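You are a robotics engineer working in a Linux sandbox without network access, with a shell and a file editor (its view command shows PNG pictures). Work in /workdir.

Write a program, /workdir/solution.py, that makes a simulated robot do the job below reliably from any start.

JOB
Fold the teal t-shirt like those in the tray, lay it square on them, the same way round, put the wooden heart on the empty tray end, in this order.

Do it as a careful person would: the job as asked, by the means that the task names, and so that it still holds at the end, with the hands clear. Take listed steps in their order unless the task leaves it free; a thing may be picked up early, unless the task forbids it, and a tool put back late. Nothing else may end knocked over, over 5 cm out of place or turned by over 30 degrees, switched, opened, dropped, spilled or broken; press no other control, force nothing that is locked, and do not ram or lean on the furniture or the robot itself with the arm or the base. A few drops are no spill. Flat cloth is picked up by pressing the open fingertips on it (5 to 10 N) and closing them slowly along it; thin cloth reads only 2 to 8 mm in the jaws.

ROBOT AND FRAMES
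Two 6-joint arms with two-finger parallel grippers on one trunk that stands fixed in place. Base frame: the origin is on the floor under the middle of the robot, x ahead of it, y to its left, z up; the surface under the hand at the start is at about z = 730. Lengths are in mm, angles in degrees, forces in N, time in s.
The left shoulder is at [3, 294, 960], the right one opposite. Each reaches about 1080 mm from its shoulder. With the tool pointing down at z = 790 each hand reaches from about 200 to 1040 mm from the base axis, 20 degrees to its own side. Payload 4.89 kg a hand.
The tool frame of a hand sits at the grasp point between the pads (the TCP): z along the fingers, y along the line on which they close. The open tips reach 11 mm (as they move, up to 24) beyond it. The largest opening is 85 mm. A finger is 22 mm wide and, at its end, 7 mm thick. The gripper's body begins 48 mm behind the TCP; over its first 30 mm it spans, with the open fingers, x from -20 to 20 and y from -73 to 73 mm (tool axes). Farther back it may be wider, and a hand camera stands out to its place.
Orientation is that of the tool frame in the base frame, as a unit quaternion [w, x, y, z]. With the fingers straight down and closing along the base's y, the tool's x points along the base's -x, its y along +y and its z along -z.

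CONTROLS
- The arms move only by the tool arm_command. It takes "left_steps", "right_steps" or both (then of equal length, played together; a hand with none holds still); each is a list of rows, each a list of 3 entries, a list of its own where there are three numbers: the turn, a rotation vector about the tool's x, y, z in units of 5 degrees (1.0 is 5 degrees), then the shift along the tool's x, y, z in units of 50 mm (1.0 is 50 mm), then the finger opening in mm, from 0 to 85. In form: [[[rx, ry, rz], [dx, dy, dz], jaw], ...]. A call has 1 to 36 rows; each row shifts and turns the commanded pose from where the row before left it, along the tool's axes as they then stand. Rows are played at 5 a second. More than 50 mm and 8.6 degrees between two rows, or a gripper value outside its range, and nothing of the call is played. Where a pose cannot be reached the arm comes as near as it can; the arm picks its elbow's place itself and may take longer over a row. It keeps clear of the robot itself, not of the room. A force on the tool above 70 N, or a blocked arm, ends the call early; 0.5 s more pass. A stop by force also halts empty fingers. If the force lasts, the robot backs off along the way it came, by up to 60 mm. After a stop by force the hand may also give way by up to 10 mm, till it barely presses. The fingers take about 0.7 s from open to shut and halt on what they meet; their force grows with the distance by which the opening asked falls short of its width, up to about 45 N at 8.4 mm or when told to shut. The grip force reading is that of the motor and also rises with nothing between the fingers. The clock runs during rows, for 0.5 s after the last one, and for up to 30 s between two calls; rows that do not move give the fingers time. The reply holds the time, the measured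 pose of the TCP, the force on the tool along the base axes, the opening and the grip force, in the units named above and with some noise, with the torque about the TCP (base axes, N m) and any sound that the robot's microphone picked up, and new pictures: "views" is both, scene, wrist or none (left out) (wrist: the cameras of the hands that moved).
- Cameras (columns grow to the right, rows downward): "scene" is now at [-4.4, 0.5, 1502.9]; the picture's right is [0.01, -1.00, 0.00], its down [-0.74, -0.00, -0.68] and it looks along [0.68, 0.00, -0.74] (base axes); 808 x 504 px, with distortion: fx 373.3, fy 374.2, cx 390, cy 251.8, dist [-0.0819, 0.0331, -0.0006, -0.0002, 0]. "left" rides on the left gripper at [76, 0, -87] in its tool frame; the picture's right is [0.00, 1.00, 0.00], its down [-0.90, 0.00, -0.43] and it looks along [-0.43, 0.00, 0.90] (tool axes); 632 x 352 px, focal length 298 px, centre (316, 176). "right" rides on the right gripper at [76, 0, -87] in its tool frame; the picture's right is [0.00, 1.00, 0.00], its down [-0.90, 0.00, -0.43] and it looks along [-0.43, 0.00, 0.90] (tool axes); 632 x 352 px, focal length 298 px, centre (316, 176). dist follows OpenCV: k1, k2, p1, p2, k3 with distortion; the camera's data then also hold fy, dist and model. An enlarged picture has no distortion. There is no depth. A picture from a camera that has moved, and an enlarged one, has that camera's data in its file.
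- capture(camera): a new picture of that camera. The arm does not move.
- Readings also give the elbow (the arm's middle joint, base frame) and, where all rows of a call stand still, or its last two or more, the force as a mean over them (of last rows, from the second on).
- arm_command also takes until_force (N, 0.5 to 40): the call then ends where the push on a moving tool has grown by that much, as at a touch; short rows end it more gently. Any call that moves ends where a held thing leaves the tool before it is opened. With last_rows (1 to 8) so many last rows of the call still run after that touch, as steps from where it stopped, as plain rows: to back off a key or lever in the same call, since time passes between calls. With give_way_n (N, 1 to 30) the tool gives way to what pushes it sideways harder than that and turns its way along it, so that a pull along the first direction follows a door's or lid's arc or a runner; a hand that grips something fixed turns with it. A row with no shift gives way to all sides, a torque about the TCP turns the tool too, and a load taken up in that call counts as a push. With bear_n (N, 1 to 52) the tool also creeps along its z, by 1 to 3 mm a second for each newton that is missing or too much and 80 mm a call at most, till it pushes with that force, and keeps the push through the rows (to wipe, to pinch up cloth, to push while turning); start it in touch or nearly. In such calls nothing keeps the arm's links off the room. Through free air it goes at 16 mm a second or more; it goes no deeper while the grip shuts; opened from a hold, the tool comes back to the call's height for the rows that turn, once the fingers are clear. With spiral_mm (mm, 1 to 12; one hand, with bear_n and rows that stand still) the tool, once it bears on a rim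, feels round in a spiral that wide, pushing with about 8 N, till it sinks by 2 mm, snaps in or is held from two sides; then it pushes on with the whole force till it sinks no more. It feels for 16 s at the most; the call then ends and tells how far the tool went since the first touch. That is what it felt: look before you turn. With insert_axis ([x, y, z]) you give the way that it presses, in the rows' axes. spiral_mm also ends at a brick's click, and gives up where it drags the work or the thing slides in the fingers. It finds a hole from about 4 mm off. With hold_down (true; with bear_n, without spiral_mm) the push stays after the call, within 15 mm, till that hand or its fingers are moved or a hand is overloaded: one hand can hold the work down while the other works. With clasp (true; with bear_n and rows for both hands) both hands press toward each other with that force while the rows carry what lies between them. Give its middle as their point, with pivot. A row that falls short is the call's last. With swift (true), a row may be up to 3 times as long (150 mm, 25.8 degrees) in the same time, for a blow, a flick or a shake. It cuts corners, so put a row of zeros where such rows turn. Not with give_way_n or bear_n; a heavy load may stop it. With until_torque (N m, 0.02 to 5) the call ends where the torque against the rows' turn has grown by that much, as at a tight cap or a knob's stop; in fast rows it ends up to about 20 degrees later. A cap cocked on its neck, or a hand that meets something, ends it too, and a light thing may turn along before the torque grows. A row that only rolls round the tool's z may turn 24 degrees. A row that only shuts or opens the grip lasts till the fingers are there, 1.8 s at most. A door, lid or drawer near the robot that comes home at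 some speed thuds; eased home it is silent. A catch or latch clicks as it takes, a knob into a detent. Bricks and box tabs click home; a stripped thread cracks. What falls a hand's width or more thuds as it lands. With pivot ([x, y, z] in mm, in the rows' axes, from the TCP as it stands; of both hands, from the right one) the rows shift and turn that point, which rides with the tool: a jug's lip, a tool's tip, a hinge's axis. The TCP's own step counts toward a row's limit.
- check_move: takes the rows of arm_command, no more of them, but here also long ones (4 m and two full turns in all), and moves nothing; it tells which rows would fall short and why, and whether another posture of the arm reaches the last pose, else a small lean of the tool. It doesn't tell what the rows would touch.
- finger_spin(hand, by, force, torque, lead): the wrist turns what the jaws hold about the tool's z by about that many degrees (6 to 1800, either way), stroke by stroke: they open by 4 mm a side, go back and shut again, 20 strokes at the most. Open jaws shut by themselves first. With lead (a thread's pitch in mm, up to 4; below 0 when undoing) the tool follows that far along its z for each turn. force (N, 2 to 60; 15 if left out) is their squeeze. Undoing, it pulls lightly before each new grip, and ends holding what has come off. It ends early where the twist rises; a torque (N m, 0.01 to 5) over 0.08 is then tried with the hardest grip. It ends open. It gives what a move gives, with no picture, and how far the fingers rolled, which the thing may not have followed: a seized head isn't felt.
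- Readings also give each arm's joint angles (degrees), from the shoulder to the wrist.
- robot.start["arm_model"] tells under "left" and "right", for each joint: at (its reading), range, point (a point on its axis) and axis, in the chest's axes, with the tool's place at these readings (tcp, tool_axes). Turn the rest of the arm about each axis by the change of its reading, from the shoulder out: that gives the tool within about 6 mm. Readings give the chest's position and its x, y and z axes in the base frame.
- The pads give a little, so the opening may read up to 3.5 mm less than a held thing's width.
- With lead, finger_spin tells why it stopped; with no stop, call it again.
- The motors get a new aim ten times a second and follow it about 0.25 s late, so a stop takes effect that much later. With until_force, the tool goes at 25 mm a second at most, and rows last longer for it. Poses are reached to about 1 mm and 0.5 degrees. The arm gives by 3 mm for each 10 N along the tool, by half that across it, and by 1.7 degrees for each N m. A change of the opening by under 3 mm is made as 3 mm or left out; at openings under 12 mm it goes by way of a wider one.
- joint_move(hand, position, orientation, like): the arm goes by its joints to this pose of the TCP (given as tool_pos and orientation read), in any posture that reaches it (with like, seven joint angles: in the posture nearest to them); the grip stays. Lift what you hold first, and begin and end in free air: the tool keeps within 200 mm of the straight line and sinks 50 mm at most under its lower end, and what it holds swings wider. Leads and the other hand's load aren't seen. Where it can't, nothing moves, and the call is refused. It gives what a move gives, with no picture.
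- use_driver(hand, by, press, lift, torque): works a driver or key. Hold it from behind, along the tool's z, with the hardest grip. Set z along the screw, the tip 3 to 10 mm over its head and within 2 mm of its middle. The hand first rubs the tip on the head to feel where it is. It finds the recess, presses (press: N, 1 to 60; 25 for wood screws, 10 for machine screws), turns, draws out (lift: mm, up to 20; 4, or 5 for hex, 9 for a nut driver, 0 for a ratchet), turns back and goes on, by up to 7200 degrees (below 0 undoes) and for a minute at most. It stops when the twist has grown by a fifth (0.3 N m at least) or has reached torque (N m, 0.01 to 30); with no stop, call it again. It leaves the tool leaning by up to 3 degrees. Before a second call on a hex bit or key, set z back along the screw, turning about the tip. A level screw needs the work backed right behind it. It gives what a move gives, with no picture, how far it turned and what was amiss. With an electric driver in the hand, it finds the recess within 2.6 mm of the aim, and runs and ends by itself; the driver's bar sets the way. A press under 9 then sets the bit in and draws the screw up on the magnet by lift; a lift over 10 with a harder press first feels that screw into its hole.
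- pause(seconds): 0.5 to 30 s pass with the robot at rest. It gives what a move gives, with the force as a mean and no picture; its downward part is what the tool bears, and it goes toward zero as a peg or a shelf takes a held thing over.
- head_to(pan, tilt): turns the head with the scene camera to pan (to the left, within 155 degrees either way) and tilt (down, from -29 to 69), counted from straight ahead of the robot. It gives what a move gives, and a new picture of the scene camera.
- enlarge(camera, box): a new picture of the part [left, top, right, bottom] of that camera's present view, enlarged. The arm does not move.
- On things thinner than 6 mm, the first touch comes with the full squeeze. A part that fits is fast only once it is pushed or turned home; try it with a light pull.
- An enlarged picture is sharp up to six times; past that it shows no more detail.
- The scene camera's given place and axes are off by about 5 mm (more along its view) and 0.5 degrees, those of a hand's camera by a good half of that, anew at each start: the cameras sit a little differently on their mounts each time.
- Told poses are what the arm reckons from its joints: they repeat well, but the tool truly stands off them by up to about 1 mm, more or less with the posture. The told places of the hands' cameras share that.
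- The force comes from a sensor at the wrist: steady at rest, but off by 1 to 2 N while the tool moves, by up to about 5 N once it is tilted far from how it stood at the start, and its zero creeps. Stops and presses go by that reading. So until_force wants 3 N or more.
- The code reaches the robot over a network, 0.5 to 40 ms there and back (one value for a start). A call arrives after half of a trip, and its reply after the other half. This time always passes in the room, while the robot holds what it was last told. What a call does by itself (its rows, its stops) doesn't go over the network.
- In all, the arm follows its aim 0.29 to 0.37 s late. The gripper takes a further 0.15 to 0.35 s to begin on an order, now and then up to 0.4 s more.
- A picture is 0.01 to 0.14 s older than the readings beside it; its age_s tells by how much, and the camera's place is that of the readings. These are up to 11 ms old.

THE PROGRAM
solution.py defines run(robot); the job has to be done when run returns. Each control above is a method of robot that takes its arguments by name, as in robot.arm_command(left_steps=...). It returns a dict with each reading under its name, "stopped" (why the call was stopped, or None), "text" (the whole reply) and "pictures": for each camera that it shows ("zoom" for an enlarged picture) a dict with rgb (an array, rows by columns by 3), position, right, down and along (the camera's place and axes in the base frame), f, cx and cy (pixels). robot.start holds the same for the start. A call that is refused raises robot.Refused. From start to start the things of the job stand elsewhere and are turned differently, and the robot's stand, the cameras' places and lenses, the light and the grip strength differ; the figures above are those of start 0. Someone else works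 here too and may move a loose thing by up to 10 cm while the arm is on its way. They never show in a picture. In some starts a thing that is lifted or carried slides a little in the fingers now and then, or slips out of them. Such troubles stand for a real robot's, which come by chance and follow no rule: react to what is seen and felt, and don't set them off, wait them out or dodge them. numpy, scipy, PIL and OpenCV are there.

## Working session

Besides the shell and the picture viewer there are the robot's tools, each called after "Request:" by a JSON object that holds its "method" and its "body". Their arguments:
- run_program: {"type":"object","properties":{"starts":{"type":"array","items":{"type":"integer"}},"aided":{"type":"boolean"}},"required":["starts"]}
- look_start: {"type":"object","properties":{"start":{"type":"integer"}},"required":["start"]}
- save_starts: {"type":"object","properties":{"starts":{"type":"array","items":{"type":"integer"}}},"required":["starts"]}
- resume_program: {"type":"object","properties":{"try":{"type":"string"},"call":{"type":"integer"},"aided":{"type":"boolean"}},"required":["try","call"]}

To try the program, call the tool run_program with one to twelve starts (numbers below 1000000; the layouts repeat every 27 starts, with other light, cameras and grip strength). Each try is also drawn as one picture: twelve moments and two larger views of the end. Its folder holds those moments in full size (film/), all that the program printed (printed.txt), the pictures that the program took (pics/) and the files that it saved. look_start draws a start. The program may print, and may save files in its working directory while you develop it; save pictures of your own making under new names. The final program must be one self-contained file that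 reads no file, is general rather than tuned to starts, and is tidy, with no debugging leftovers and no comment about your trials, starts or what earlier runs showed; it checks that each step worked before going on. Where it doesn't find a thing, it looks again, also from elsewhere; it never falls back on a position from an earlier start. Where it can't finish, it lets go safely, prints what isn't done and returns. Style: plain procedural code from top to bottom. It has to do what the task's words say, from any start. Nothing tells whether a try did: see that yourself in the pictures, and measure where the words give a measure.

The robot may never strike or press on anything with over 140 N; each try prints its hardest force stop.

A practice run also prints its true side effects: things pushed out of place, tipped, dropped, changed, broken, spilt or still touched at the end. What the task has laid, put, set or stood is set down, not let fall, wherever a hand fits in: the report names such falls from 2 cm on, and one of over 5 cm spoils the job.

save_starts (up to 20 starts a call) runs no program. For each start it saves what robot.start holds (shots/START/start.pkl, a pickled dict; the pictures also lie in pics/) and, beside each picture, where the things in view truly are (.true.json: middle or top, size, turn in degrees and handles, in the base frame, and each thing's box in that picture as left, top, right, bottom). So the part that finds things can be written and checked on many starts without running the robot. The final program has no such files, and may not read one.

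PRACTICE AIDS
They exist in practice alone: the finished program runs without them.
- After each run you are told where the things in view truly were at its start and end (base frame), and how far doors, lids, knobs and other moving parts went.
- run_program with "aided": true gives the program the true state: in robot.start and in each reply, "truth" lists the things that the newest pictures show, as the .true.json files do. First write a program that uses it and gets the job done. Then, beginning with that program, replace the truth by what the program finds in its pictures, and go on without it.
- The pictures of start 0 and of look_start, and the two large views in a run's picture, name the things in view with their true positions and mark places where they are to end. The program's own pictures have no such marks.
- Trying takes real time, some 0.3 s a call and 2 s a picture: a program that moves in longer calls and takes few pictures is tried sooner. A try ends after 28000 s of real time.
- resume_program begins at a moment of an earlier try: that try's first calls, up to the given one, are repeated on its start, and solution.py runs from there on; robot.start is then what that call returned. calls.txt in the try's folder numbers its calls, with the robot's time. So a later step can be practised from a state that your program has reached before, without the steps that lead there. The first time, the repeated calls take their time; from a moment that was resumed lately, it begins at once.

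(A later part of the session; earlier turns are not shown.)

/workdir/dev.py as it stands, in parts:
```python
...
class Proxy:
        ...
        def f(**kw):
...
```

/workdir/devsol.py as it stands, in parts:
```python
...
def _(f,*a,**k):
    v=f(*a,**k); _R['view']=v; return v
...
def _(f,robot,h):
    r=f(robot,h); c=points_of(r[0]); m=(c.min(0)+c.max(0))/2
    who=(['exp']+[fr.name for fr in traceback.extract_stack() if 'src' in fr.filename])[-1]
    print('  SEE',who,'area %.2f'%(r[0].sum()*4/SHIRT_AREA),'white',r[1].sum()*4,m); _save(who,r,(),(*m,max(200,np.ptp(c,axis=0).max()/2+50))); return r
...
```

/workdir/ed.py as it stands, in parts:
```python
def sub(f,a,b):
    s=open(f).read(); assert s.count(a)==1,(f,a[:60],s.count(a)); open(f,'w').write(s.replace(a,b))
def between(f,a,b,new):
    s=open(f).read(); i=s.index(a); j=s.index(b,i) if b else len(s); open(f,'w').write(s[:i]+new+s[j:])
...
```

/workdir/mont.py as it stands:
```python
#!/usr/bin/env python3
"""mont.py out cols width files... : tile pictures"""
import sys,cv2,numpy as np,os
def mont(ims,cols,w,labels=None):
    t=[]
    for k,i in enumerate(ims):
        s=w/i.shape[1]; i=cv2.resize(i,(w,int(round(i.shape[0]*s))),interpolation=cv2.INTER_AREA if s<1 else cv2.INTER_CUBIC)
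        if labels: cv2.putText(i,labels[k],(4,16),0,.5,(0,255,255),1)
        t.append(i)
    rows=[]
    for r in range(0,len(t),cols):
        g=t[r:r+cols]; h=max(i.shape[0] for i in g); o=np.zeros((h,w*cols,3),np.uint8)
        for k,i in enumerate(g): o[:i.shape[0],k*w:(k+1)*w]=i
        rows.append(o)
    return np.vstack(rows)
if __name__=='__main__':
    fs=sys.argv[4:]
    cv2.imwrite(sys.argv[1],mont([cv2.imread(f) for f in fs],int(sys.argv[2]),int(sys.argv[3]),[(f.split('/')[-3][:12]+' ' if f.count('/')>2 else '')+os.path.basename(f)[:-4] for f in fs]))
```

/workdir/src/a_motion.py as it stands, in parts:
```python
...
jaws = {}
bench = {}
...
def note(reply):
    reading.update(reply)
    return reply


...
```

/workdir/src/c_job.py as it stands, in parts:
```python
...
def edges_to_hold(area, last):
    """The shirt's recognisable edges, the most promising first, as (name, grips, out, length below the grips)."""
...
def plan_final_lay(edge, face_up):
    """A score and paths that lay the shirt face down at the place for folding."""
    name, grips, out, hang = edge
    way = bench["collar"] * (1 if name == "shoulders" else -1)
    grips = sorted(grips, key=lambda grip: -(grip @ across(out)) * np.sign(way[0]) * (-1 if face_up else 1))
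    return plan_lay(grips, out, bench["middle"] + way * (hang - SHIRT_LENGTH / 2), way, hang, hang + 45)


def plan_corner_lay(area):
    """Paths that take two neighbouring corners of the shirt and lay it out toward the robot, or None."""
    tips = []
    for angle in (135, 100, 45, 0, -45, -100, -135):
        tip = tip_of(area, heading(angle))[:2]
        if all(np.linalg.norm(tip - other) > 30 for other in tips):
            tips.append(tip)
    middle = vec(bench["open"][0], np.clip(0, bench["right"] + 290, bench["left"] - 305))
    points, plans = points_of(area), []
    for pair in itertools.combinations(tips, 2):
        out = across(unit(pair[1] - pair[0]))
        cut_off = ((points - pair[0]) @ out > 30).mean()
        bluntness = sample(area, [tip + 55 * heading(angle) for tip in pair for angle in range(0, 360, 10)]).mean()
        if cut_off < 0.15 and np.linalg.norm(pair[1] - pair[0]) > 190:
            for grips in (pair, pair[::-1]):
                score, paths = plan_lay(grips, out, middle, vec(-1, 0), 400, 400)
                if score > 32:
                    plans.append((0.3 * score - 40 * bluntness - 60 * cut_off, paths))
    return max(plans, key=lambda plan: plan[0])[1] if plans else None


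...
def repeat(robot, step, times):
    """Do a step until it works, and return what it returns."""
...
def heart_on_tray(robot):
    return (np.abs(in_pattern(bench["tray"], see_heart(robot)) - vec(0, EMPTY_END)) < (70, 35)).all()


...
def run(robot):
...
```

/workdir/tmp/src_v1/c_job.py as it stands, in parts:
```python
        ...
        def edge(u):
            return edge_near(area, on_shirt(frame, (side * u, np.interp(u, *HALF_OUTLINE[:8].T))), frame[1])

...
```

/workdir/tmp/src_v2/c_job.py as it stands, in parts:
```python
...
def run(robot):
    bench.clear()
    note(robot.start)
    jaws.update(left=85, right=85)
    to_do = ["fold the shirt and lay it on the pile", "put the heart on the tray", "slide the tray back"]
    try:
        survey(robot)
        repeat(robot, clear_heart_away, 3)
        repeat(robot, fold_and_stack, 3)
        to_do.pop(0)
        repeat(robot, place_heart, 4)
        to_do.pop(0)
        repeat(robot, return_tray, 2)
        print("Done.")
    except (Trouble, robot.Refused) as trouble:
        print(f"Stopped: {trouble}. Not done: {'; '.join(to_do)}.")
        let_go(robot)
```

```bash
cd /workdir; cat src/b_vision.py; cat devsol.py; cat devextra.py
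```

```text
# ---------------------------------------------------------------- pictures

CELL = 2.0
MAP_CORNER = vec(1300, 1150)
MAP_SHAPE = (580, 950)
FREE_ROWS = 195
TRAY_SIZE = vec(380, 250)
RIM_HEIGHT = 16.0
PILE_HEIGHT = 44.0
EMPTY_END = 120.0


def to_table(cells):
    return MAP_CORNER - CELL * np.asarray(cells, float)


def to_cells(xy):
    return (MAP_CORNER - np.asarray(xy)) / CELL


def points_of(mask):
    return to_table(np.argwhere(mask))


def project(picture, points):
    d = np.asarray(points, float) - picture["position"]
    depth = np.maximum(d @ picture["along"], 1e-3)
    x, y = d @ picture["right"] / depth, d @ picture["down"] / depth
    if picture.get("dist") is not None:
        k1, k2, p1, p2, k3 = picture["dist"]
        r2 = np.minimum(x * x + y * y, 4)
        gain = 1 + k1 * r2 + k2 * r2 ** 2 + k3 * r2 ** 3
        x, y = x * gain + 2 * p1 * x * y + p2 * (r2 + 2 * x * x), y * gain + p1 * (r2 + 2 * y * y) + 2 * p2 * x * y
    return np.stack([picture["f"] * x + picture["cx"], picture.get("fy", picture["f"]) * y + picture["cy"]], -1)


def from_above(picture, height, rows=None):
    """A map of the plane at that height over the table: log colours, their two ratios, and what is in view."""
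    xy = to_table(np.moveaxis(np.indices(MAP_SHAPE), 0, -1))
    pixels = project(picture, np.dstack([xy, np.full(MAP_SHAPE, TABLE + height)])).astype(np.float32)
    image = cv2.GaussianBlur(picture["rgb"][:rows].astype(np.float32), (0, 0), 0.8)
    seen = (pixels >= 0).all(2) & (pixels[..., 0] <= image.shape[1] - 1) & (pixels[..., 1] <= image.shape[0] - 1)
    logs = np.log(cv2.remap(image, pixels[..., 0], pixels[..., 1], cv2.INTER_LINEAR) * seen[..., None] + 4)
    return {"logs": logs, "green": logs[..., 1] - logs[..., 0], "blue": logs[..., 2] - logs[..., 1], "seen": seen}


def cleaned(mask, opening=3, closing=5):
    mask = cv2.morphologyEx(mask.astype(np.uint8), cv2.MORPH_OPEN, np.ones((opening, opening), np.uint8))
    return cv2.morphologyEx(mask, cv2.MORPH_CLOSE, np.ones((closing, closing), np.uint8)) > 0


def strongest(mask, weight, least_area):
    """The connected part of a mask with the largest sum of weights, or None."""
    count, labels, stats, _ = cv2.connectedComponentsWithStats(mask.astype(np.uint8))
    sums = np.bincount(labels.ravel(), np.maximum(weight, 0).ravel(), count)
    sums[0] = 0
    sums[stats[:, cv2.CC_STAT_AREA] * CELL ** 2 < least_area] = 0
    return labels == sums.argmax() if sums.max() > 0 else None


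def contour_of(mask):
    contours, _ = cv2.findContours(mask.astype(np.uint8), cv2.RETR_EXTERNAL, cv2.CHAIN_APPROX_NONE)
    return max(contours, key=len)


def filled(contour):
    return cv2.drawContours(np.zeros(MAP_SHAPE, np.uint8), [contour], -1, 1, cv2.FILLED) > 0


def depth_map(area):
    """How far each cell lies inside (+) or outside (-) an area."""
    inside, outside = (cv2.distanceTransform(m.astype(np.uint8), cv2.DIST_L2, 5) for m in (area, ~area))
    return (inside - outside) * CELL


def with_print(view, cloth, on_table):
    """A garment's whole area, and the white print on it; at the outline it must be paler than the table too."""
    palest = view["logs"].min(2)
    paler = palest - np.median(palest[cloth])
    hull = filled(cv2.convexHull(cv2.findNonZero(cloth.astype(np.uint8))))
    around = ~hull & (depth_map(hull) > -30)
    at_outline = max(0.33, np.percentile(paler[around], 95) + 0.08) if on_table else 0.33
    white = strongest(cleaned((paler > np.where(filled(contour_of(cloth)), 0.22, at_outline)) & ~cloth & hull), paler, 150)
    white = np.zeros_like(cloth) if white is None else white
    return filled(contour_of(cleaned(cloth | white))), white


def teal_in(view, on_table=True):
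    """The teal shirt's area and its print, or None."""
    green, blue = view["green"], view["blue"]
    teal = cleaned((green > 0.1) & (blue < 0.6 * green + 0.03))
    cloth = strongest(teal, green - blue - 0.1, 1200)
    if cloth is None:
        return None
    alike = np.hypot(green - np.median(green[cloth]), blue - np.median(blue[cloth])) < 0.1
    beyond_print = strongest(cleaned(teal & alike & ~cloth & (depth_map(cloth) > -130)), green - blue - 0.1, 600)
    return with_print(view, cloth if beyond_print is None else cloth | beyond_print, on_table)


def standing_out(score, seed):
    """The part round a seed whose score is nearer to the seed's than to that of its surroundings."""
    distance = -depth_map(seed)
    level = (np.median(score[seed]) + np.median(score[(distance > 25) & (distance < 70)])) / 2
    return strongest(cleaned((score > level) & (distance < 100)), seed, 0)


def purple_in(view):
    """The area of the pile's top shirt and its print, or None."""
    green, blue = view["green"], view["blue"]
    seed = strongest(cleaned((blue - green > 0.4) & (blue > 0.1)), blue - green - 0.4, 6000)
    return None if seed is None else with_print(view, standing_out(blue - green, seed), False)


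def heart_in(view, room):
    """The wooden heart's area, or None."""
    green, blue = view["green"], view["blue"]
    seed = strongest(cleaned((green < -0.55) & (blue - green > 0.5) & room), blue - green - 0.5, 500)
    return None if seed is None else standing_out(-green, seed)


def rectangle(mask, along):
    """The middle, long axis (nearest to `along`), length and width of the rectangle that fits an area best."""
    points = points_of(mask)
    best = None
    for angle in np.arange(-35, 35.1, 1.0):
        axis = heading(bearing(along) + angle)
        low, high = np.percentile(points @ np.stack([axis, across(axis)], 1), [3, 97], axis=0)
        size = (high - low) / 0.94
        if best is None or size.prod() < best[2] * best[3]:
            best = ((low + high) / 2 @ np.stack([axis, across(axis)]), axis, *size)
    return best


def sample(image, xy):
    cells = np.clip(to_cells(xy).round().astype(int), 0, np.array(MAP_SHAPE) - 1)
    return image[cells[..., 0], cells[..., 1]]


def first_step(strip):
    """The first row at which the brightness changes sharply all along a strip of the map."""
    steps = np.abs(np.nan_to_num(np.ma.median(strip[4:] - strip[:-4], axis=1).filled(0)))
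    first = np.argmax(steps > 0.5 * steps.max())
    return first + steps[first:first + 5].argmax() + 2


def table_edges(view, shirt, pile):
    """The x of the table's near edge and the y of its right edge."""
    bright = np.ma.array(view["logs"].mean(2), mask=~view["seen"])
    top, left = to_cells(vec(min(shirt[0], pile[0] - 240), pile[1] - 200)).astype(int)
    right = int(to_cells(shirt)[1])
    near = top + first_step(bright[top:, left:right])
    return to_table([near, right + first_step(bright[near - 260:near - 20, right:].T)])


def pile_in(view):
    """The pile's middle, the direction of its collar, its length and its width, or None."""
    found = purple_in(view)
    if found is None or found[1].sum() * CELL ** 2 < 3000:
        return None
    return rectangle(found[0], points_of(found[0]).mean(0) - points_of(found[1]).mean(0))


def tray_in(view, guess):
    """The middle and long axis of the tray's rim, looked for round a guess of them."""
    bright = view["logs"].mean(2).astype(np.float32)
    ridge = cv2.GaussianBlur(bright, (0, 0), 1.0) - cv2.GaussianBlur(bright, (0, 0), 2.5)
    ridge = np.clip(ridge, -0.06, 0.06) * cv2.erode(view["seen"].astype(np.uint8), np.ones((13, 13), np.uint8))
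    corners = TRAY_SIZE / 2 * np.array([[1, 1], [-1, 1], [-1, -1], [1, -1], [1, 1]])
    rim = np.vstack([np.linspace(a, b, 50) for a, b in zip(corners, corners[1:])])
    places = guess[0] + np.moveaxis(np.mgrid[-30:31:2, -30:31:2], 0, -1).reshape(-1, 2)
    best = None
    for angle in np.arange(-7, 7.1, 0.5):
        axis = heading(bearing(guess[1]) + angle)
        scores = sample(ridge, places[:, None] + rim @ np.stack([axis, across(axis)])).mean(1)
        if best is None or scores.max() > best[0]:
            best = scores.max(), places[scores.argmax()], axis
    return best[1:]


def tray_under(pile):
    """Roughly where the tray is, given the pile at one end of it."""
    return pile[0] - 0.1 * TRAY_SIZE[0] * pile[1], pile[1]


def offset_seen(picture, area, place, height):
    """How far the cloth round a place lies from where `area` has it, by a hand camera, and the share that differs."""
    view = from_above(picture, height, FREE_ROWS)
    found = teal_in(view, height < PILE_HEIGHT)
    if found is None:
        return vec(0, 0), 1.0
    half, search = 32, 18
    r, c = np.clip(to_cells(place).round().astype(int), half + search, np.array(MAP_SHAPE) - half - search - 1)
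    window = np.s_[r - half:r + half + 1, c - half:c + half + 1]
    seen = cv2.erode(view["seen"].astype(np.uint8), np.ones((5, 5), np.uint8))[window].astype(np.float32)
    wide = area[r - half - search:r + half + search + 1, c - half - search:c + half + search + 1].astype(np.float32)
    cloth = found[0][window] * seen
    differs = (cv2.matchTemplate(wide, seen - 2 * cloth, cv2.TM_CCORR) + cloth.sum()) / max(seen.sum(), 1)
    shifts = CELL * (np.moveaxis(np.indices(differs.shape), 0, -1) - search)
    best = np.unravel_index((differs + 3e-5 * (shifts ** 2).sum(2)).argmin(), differs.shape)
    return shifts[best], differs[best]


# ---------------------------------------------------------------- the shirt's shape

# Half of the flat shirt's outline as (u, v): u across from its middle, v down from the collar's points.
HALF_OUTLINE = np.array([(0, 15), (28, 12), (50, 0), (66, 14), (100, 25), (140, 42), (185, 66), (247, 108),
                         (198, 184), (157, 180), (157, 437), (0, 437)], float)
SHIRT_LENGTH = 437.0
SHIRT_AREA = 145000.0
BITE = 28.0


def on_shirt(frame, uv):
    """The places on the table of pattern points, for a shirt whose frame is (origin, direction of the collar)."""
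    origin, axis = frame
    return origin + np.asarray(uv, float) @ np.stack([across(axis), -axis])


def in_pattern(frame, xy):
    origin, axis = frame
    return (xy - origin) @ np.stack([across(axis), -axis], 1)


def outline_band(part):
    """Pattern points 10 mm inside and outside a part of the outline, and how deep in the cloth each should lie."""
    points, depths = [], []
    for a, b in zip(HALF_OUTLINE, HALF_OUTLINE[1:]):
        line = np.linspace(a, b, int(np.linalg.norm(b - a) / (5 if b[1] < 20 else 10)) + 3)[1:-1]
        line = line[part(*line.T)]
        for depth, mirror in itertools.product((10, -10), (1, -1)):
            points += list((line + depth * across(unit(b - a))) * vec(mirror, 1))
            depths += [depth] * len(line)
    return np.array(points), np.array(depths)


def match(area, part, anchor):
    """The frame in which a part of the pattern's outline, with the point (0, anchor) on it, fits the area's best."""
    depth, (band, wanted) = depth_map(area), outline_band(part)
    band = band - vec(0, anchor)

    def best_of(places, angles):
        costs = np.array([np.minimum(np.abs(sample(depth, places[:, None] + on_shirt((0, heading(a)), band)) - wanted), 20)
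                          .mean(1) for a in angles])
        turn, place = np.unravel_index(costs.argmin(), costs.shape)
        return places[place], angles[turn], costs.min()

    place, angle, _ = best_of(to_table(contour_of(area)[::3, 0, ::-1]), np.arange(0, 360, 4))
    nearby = np.moveaxis(np.mgrid[-10:11:2, -10:11:2], 0, -1).reshape(-1, 2)
    place, angle, cost = best_of(place + nearby, angle + np.arange(-4, 4.1, 0.5))
    return (place + anchor * heading(angle), heading(angle)), cost


def covered(area, frame, us, vs):
    """The share of a patch of the pattern that lies on an area."""
    return sample(area, on_shirt(frame, list(itertools.product(np.linspace(*us, 12), np.linspace(*vs, 12))))).mean()

import sys,glob; sys.path.insert(0,'/workdir')
from dev import *
for _f in sorted(glob.glob('/workdir/src/*.py')): exec(compile(open(_f).read(),_f,'exec'))
_R={}
def _wrap(name):
    def deco(g):
        f=globals()[name]; globals()[name]=lambda *a,**k: g(f,*a,**k)
    return deco
@_wrap('from_above')
def _(f,*a,**k):
    v=f(*a,**k); _R['view']=v; return v
def _save(name,masks=(),marks=(),box=None):
    cv2.imwrite(f"v{_R['r'].n:03d}_{name}.jpg",show(_R['view'],masks,marks,box))
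@_wrap('see_shirt')
def _(f,robot,h):
    r=f(robot,h); c=points_of(r[0]); m=(c.min(0)+c.max(0))/2
    who=(['exp']+[fr.name for fr in traceback.extract_stack() if 'src' in fr.filename])[-1]
    print('  SEE',who,'area %.2f'%(r[0].sum()*4/SHIRT_AREA),'white',r[1].sum()*4,m); _save(who,r,(),(*m,max(200,np.ptp(c,axis=0).max()/2+50))); return r
@_wrap('match')
def _(f,area,part,anchor):
    r=f(area,part,anchor); print('  MATCH',anchor,'hem' if anchor>100 else 'whole' if part(np.array([0.]),np.array([300.]))[0] else 'sh','%.1f'%r[1],r[0][0],'%.0f'%bearing(r[0][1])); return r
@_wrap('covered')
def _(f,*a):
    r=f(*a); print('   cov',a[2:],'%.2f'%r); return r
@_wrap('offset_seen')
def _(f,pic,area,place,h):
    r=f(pic,area,place,h); print('  OFFSET',place,r[0],'%.3f'%r[1]); _save('off',[area],[place,place+r[0]],(*place,130)); return r
@_wrap('plan_corner_lay')
def _(f,area):
    r=f(area); print('  PLAN','plan_corner','co',None if r is None else [p[0][:2] for p in r.values()],int(r is not None)); return r
@_wrap('misfit_on')
def _(f,*a):
    r=f(*a); print('  MISFIT %.1f'%r); return r
for _n in('plan_final_lay',):
    @_wrap(_n)
    def _(f,edge,*a):
        r=f(edge,*a); print('  PLAN',f.__name__,edge[0],np.array(edge[1]).ravel(),a,'%.0f'%r[0]); return r
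@_wrap('rectangle')
def _(f,m,al):
    r=f(m,al); b=(np.abs(in_pattern(r[:2],points_of(m)))-vec(r[3],r[2])/2).max(0)
    print('  RECT',r[0],'%.1f %.0f x %.0f'%(bearing(r[1]),r[2],r[3]),'beyond',b); return r
@_wrap('tray_in')
def _(f,v,g):
    r=f(v,g); print('  TRAY',r[0],'%.1f'%bearing(r[1]),'guess',g[0],'%.1f'%bearing(g[1]))
    _save('tray',(),on_shirt(r,[(125,190),(-125,190),(125,-190),(-125,-190)]),(*r[0],260)); return r
@_wrap('view_from_left_hand')
def _(f,robot,place,h):
    r=f(robot,place,h); _save('lefthand',(),(),(*place,240)); print('  TRUTH',{k:v for k,v in (robot.thing('teal') or {}).items() if k!='box'}); return r
@_wrap('survey')
def _(f,robot):
    f(robot); print('  BENCH',bench)
@_wrap('see_heart')
def _(f,robot):
    r=f(robot); print('  HEART',r); return r
_run=run
exec(open('/workdir/devextra.py').read())
@logged
def run(robot):
    _R['r']=robot; _run(robot)
@_wrap('survey')
def _(f,robot):
    robot.cap=420; f(robot)
```

```bash
cd /workdir; sed -n 290,370p src/c_job.py; cat tmp/t12.py; cat ed.py
```

```text
    flat = misfit < 4.8 and min(covered(area, frame, *patch) for patch in patches) > 0.85
    in_place = frame[1] @ bench["collar"] > 0.95 and np.linalg.norm(on_shirt(frame, (0, SHIRT_LENGTH / 2)) - bench["middle"]) < 70
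    return frame if flat and in_place else None


def spread_out(robot):
    """Lay the shirt out again and again until it lies flat and face down; return its frame."""
    lays = []
    while reading["time"] < LAST_TRY:
        area, white = see_shirt(robot, 5)
        share = area.sum() * CELL ** 2 / SHIRT_AREA
        faces_up = [True] if white.sum() * CELL ** 2 > 900 else [False] if share > 0.72 else [True, False]
        frame = lies_ready(area) if faces_up == [False] and share > 0.8 else None
        if frame is not None:
            return frame
        edges = edges_to_hold(area, lays[-1:]) if share > 0.5 and len(lays) < 8 else []
        plans = ((edge, *plan_final_lay(edge, face_up)) for edge in edges for face_up in faces_up)
        edge, _, paths = next((plan for plan in plans if plan[1] > 30), (None, None, None))
        if edge is None and share > 0.35 and len(lays) < 8 and (share > 0.7 or lays[-2:] != ["corners"] * 2):
            paths = plan_corner_lay(area)
        try:
            if edge is not None:
                lays.append(edge[0])
                pinch(robot, paths, area, edge[2], thickness=4)
                stretch_and_lay(robot, paths, 90)
            elif paths is not None:
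                lays.append("corners")
                pinch(robot, paths, area)
                stretch_and_lay(robot, paths, 260)
            else:
                lays.clear()
                unravel(robot, area, *((vec(-1, 0), "left") if share < 0.28 else (vec(1, 0), "right")))
        except Trouble as trouble:
            print("Spreading out again:", trouble)
            let_go(robot)
    raise Trouble("the shirt would not lie flat")


# ---------------------------------------------------------------- folding

def fold_track(grip, out, radius, tilt, end_height):
    """The track of a grip on an edge that faces along `out`, over a fold line that is `radius` further in."""
    return [pose(grip - out * radius * (1 - np.cos(np.pi * k)), 0.85 * radius * np.sin(np.pi * k) + end_height * k,
                 bearing(out) - 90, -out * tilt * min(1, 1.3 * k)) for k in np.linspace(0, 1, 7)]


def plan_either_way(tracks):
    """Both hands' paths along two tracks, whichever hand takes which."""
    score, paths = max((plan_for_two(*order) for order in (tracks, tracks[::-1])), key=lambda plan: plan[0])
    if score < -10:
        raise Trouble("the shirt lies where the hands cannot both take it")
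    return paths


def repeat(robot, step, times):
    """Do a step until it works, and return what it returns."""
    for attempt in range(times):
        try:
            return step(robot)
        except (Trouble, robot.Refused) as trouble:
            if attempt == times - 1:
                raise
            print("Trying again:", trouble)
            let_go(robot)


def fold_over(robot, paths, first, last):
    """Take the pinched edge along the paths, whose two ends are corrected by `first` and `last`, and let it go."""
    shifts = {hand: np.linspace(first[hand], last[hand], len(paths[hand])) for hand in paths}
    carry(robot, {hand: list(map(shifted, paths[hand], shifts[hand])) for hand in paths}, np.s_[1:], step=30)
    release(robot, list(SIDE))


def pinch_side(robot, frame, side):
    """Pinch a side by its sleeve and its hem, to fold it in; the hem goes in a little further."""
    area, _ = see_shirt(robot, 4)
    out = side * across(frame[1])
    uv = in_pattern(frame, points_of(area)) * vec(side, 1)
    tip = uv[uv[:, 1] < 220, 0].max()
    sleeve = np.clip(uv[(uv[:, 0] > tip - 35) & (uv[:, 1] < 220), 1].mean(), 100, 140)
    hem = uv[(uv[:, 0] > 100) & (uv[:, 0] < 135), 1].max(initial=0) - 22
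exec(open('/workdir/tmp/t8.py').read().split("if __name__")[0])
ims=[]
for d in ['runs/023_start%d'%s for s in (2,11,14,15,23,19,17)]:
    for z in states(d)[1:]:
        v=from_above(lib.load(z),5); r=teal_in(v)
        sh=r[0].sum()*4/SHIRT_AREA
        if sh<0.33 or sh>1.05: continue
        t=time.time(); fu=[True] if r[1].sum()*4>900 else [False] if sh>.72 else [True,False]
        if fu==[False] and sh>.8 and lies_ready(r[0]) is not None: continue
        plans=((e,*plan_final_lay(e,f)) for e in (edges_to_hold(r[0],[]) if sh>.5 else []) for f in fu)
        e,sc,p=next((q for q in plans if q[1]>30),(None,0,None))
        if e is None: p=plan_corner_lay(r[0])
        c=points_of(r[0]).mean(0); im=show(v,r,[q[0][:2] for q in p.values()] if p else (),(*c,310)).copy()
        cv2.putText(im,f'{d[14:]} a{sh:.2f} {e and e[0]} w{r[1].sum()*4} {time.time()-t:.1f}s',(2,14),0,.5,(0,255,255),1); ims.append(im)
cv2.imwrite('tmp/m.png',mont(ims,8,230))
def sub(f,a,b):
    s=open(f).read(); assert s.count(a)==1,(f,a[:60],s.count(a)); open(f,'w').write(s.replace(a,b))
def between(f,a,b,new):
    s=open(f).read(); i=s.index(a); j=s.index(b,i) if b else len(s); open(f,'w').write(s[:i]+new+s[j:])
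A,B,C='src/a_motion.py','src/b_vision.py','src/c_job.py'
```

```bash
cd /workdir; time python3 tmp/t12.py; cat tmp/t8.py | head -40
```

```text
import sys,glob,re; sys.path.insert(0,'/workdir')
from dev import *
from mont import mont
for f in sorted(glob.glob('src/*.py')): exec(open(f).read())
def setup(d):
    L=open(d+'/log.txt').read(); b=re.search(r'BENCH (.*)',L).group(1)
    bench.clear(); bench.update(eval(re.sub(r'(?<=\d)\.?\s+(?=-?\d)','.,',b),{'array':np.array,'np':np}))
    bench["open"] = vec(max(bench["near"] + 70, 420), np.clip(0, bench["right"] + 340, bench["left"] - 340))
    t=bench['tray']; bench['tray']=(t[0],unit(t[1]))
    bench["collar"] = heading(189 if bench['middle'][1] > 40 else 174)
    return L
def states(d,who='spread_out'):
    L=setup(d); zs=sorted(glob.glob(d+'/pics/*_zoom.png')); S=re.findall(r'SEE (\w+)',L)
    return [z for z,s in zip(zs,S) if s==who]
if __name__=='__main__':
  ims=[]
  for d in sorted(glob.glob('runs/015_*')):
    for z in states(d)[1:]:
        v=from_above(lib.load(z),5); r=teal_in(v)
        if r is None: continue
        sh=r[0].sum()*4/SHIRT_AREA
        if sh<0.33 or (sh>0.72 and r[1].sum()*4<900): continue
        t=time.time(); sc,p=plan_corner_lay(r[0]); c=points_of(r[0]).mean(0)
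        im=show(v,r,[q[0][:2] for q in p.values()] if p else (),(*c,330)).copy()
        cv2.putText(im,f'{d[14:]} a{sh:.2f} s{sc:.0f} w{r[1].sum()*4} {time.time()-t:.1f}s',(2,14),0,.5,(0,255,255),1); ims.append(im)
  cv2.imwrite('tmp/m.png',mont(ims,7,260))
real	0m42.365s
user	0m40.770s
sys	0m0.847s
```

View /workdir/tmp/m.png

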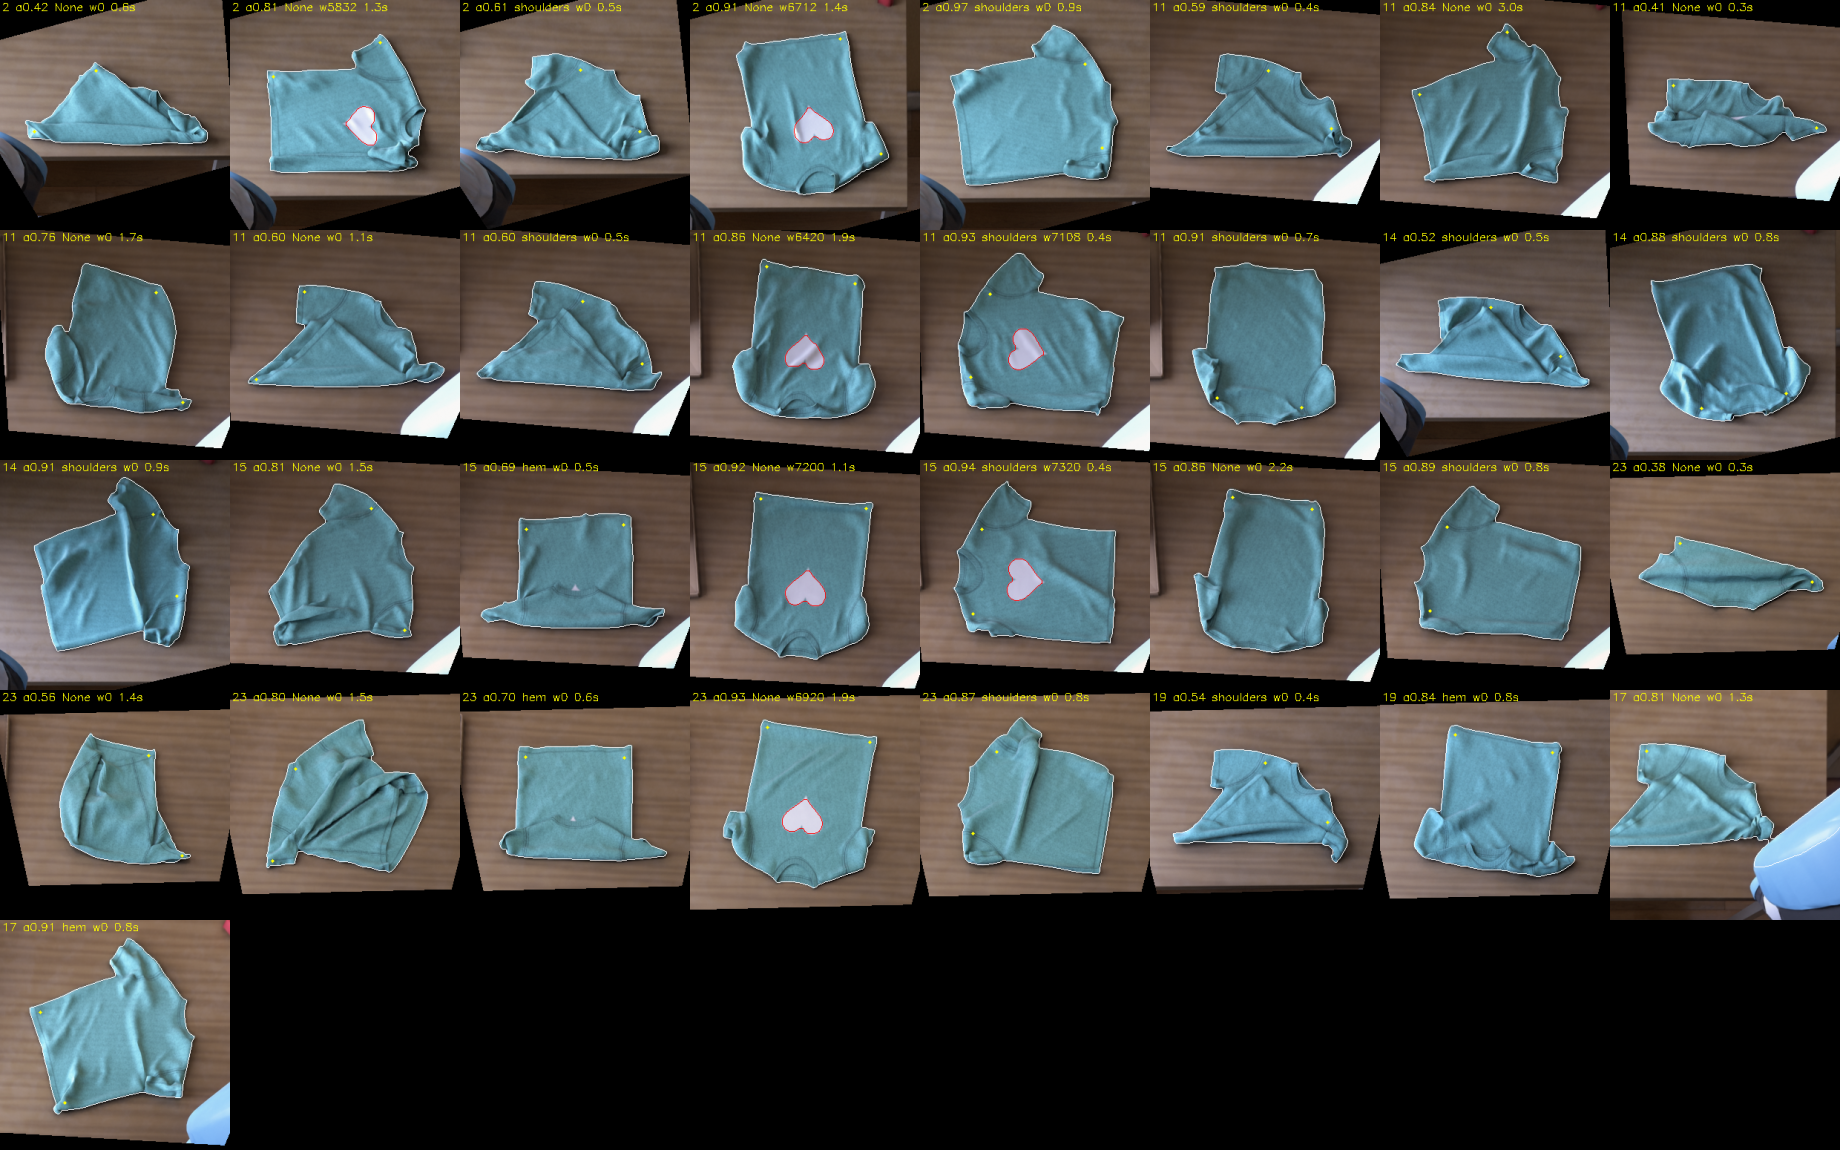

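```bash
cd /workdir; python3 - <<'E'
from ed import *
sub(C,'''def plan_corner_lay(area):
    """Paths that take two neighbouring corners of the shirt and lay it out toward the robot, or None."""''','''def plan_corner_lay(area, edges):
    """Paths that take two neighbouring corners of the shirt and lay it out toward the robot, or None.

    The `edges` are those by which it cannot be laid face down; taking a side between them turns it.
    """''')
sub(C,'''        if cut_off < 0.15 and np.linalg.norm(pair[1] - pair[0]) > 190:''','''        parallel = max((abs(out @ edge[2]) for edge in edges), default=0)
        if cut_off < 0.15 and np.linalg.norm(pair[1] - pair[0]) > 190:''')
sub(C,"0.3 * score - 40 * bluntness - 60 * cut_off, paths","0.3 * score - 40 * bluntness - 60 * cut_off - 25 * parallel, paths")
sub(C,"paths = plan_corner_lay(area)","paths = plan_corner_lay(area, edges if share > 0.72 else [])")
sub('devsol.py','''def _(f,area):
    r=f(area); print('  PLAN','plan_corner\'''','''def _(f,area,e):
    r=f(area,e); print('  PLAN','plan_corner\'''')
sub('tmp/t12.py',"plans=((e,*plan_final_lay(e,f)) for e in (edges_to_hold(r[0],[]) if sh>.5 else []) for f in fu)","E=(edges_to_hold(r[0],[]) if sh>.5 else []); plans=((e,*plan_final_lay(e,f)) for e in E for f in fu)")
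sub('tmp/t12.py',"plan_corner_lay(r[0])","plan_corner_lay(r[0],E if sh>.72 else [])")
sub('tmp/t12.py',"w{r[1].sum()*4} {time.time()-t:.1f}s","{[x[0][0] for x in E]}")
E
python3 tmp/t12.py
```

```text
(no output)
```

View /workdir/tmp/m.png

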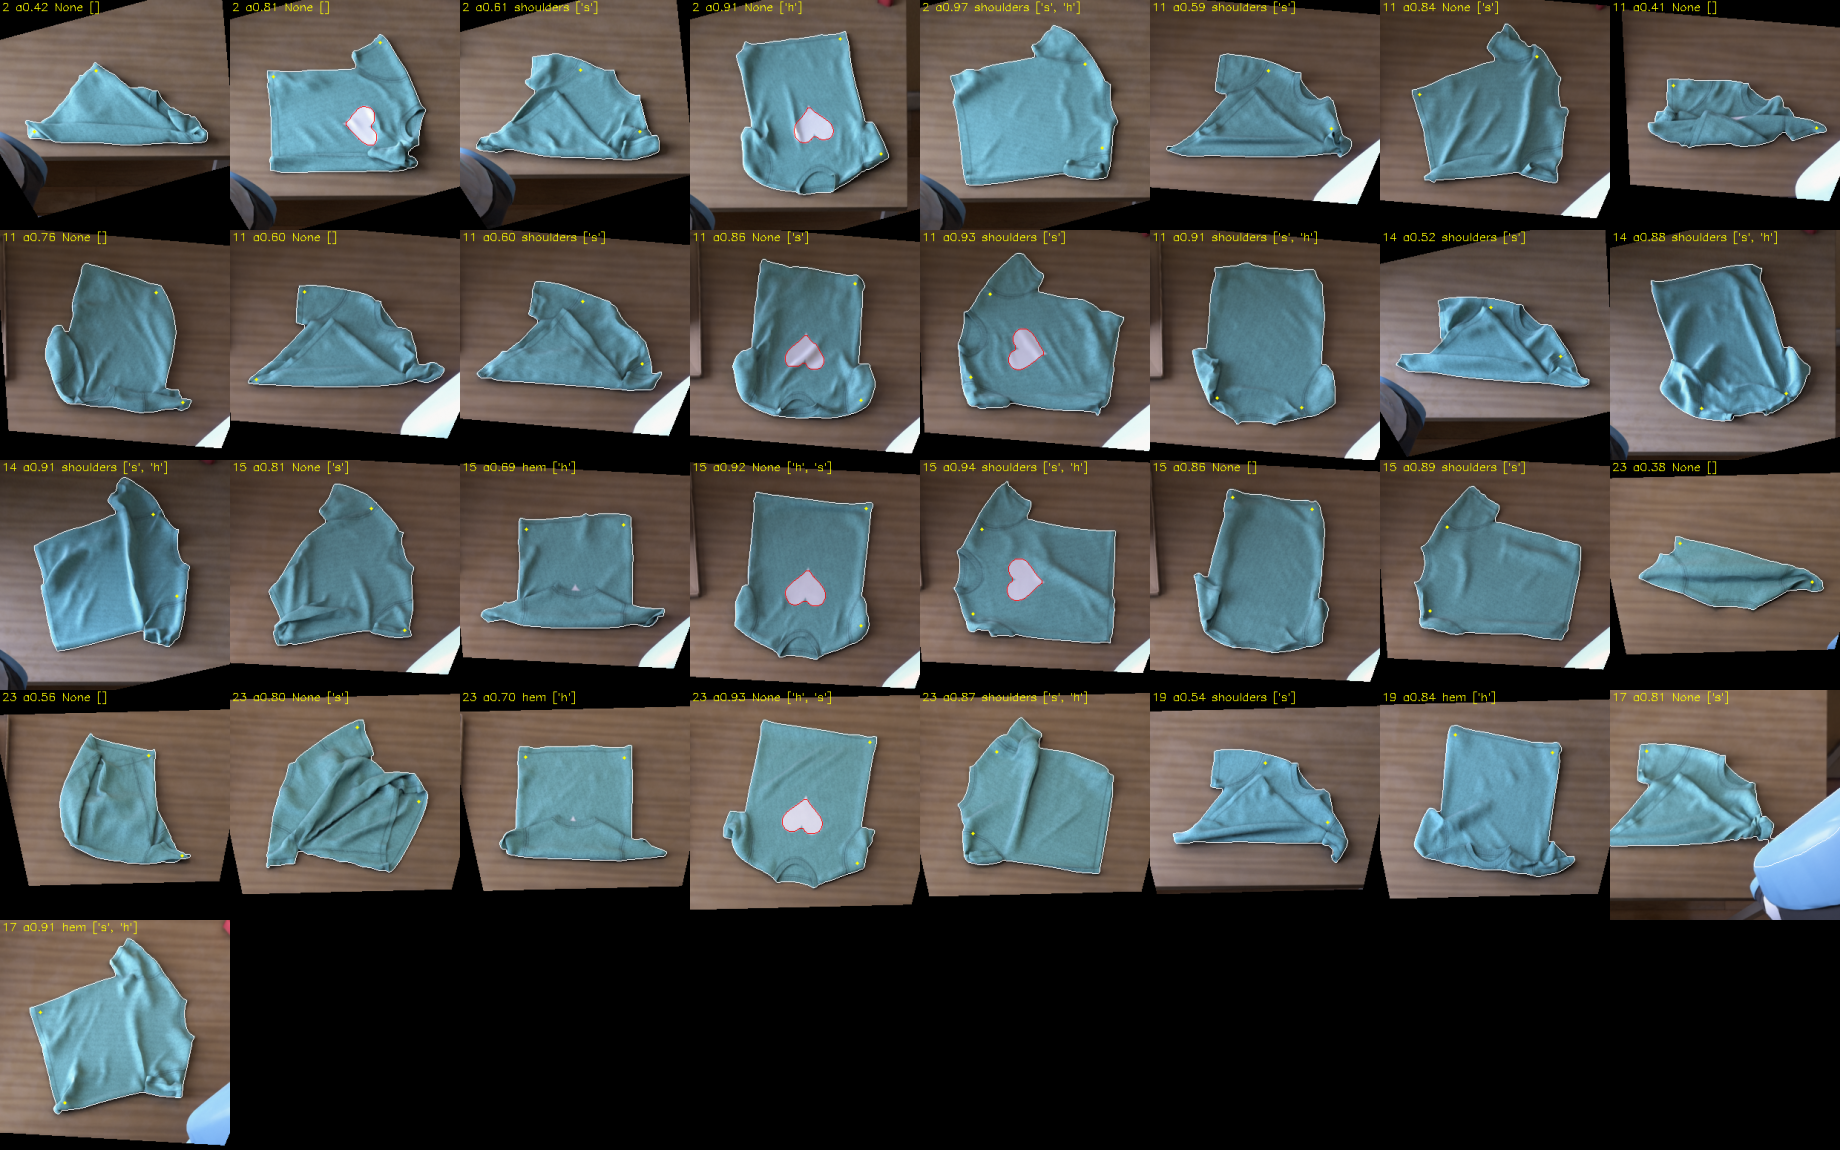

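```bash
cd /workdir; grep -l Traceback runs/0{14,15,2}*/printed.txt runs/0{14,15,2}*/log.txt 2>/dev/null | head; python3 - <<'E'
from ed import *
between(C,'def run(robot):',None,'''def run(robot):
    bench.clear()
    note(robot.start)
    jaws.update(left=85, right=85)
    to_do = ["fold the shirt and lay it on the pile", "put the heart on the tray's empty end", "check the tray"]
    try:
        repeat(robot, survey, 2)
        repeat(robot, clear_heart_away, 5)
        repeat(robot, fold_and_stack, 5)
        to_do.pop(0)
        repeat(robot, place_heart, 7)
        to_do.pop(0)
        repeat(robot, return_tray, 2)
        if not heart_on_tray(robot):
            to_do = ["put the heart back on the tray's empty end"]
            repeat(robot, place_heart, 5)
        print("Done.")
    except (Trouble, robot.Refused) as trouble:
        print(f"Stopped: {trouble}. Not done: {'; '.join(to_do)}.")
        for step in (let_go, return_tray):
            try:
                step(robot)
            except (Trouble, robot.Refused) as trouble:
                print("While clearing up:", trouble)
''')
sub(C,'"check the tray"','"slide the tray back"')
E
sed -i 's/robot.cap=420/robot.cap=560/' devextra.py; cp -r src tmp/src_v4; cat solution.py
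```

```text
runs/014_start0/log.txt
runs/014_start12/log.txt
runs/014_start2/log.txt
runs/014_start4/log.txt
runs/015_start0/log.txt
runs/015_start1/log.txt
runs/015_start12/log.txt
runs/015_start13/log.txt
runs/015_start2/log.txt
runs/015_start21/log.txt
exec(open('/workdir/devsol.py').read())
```

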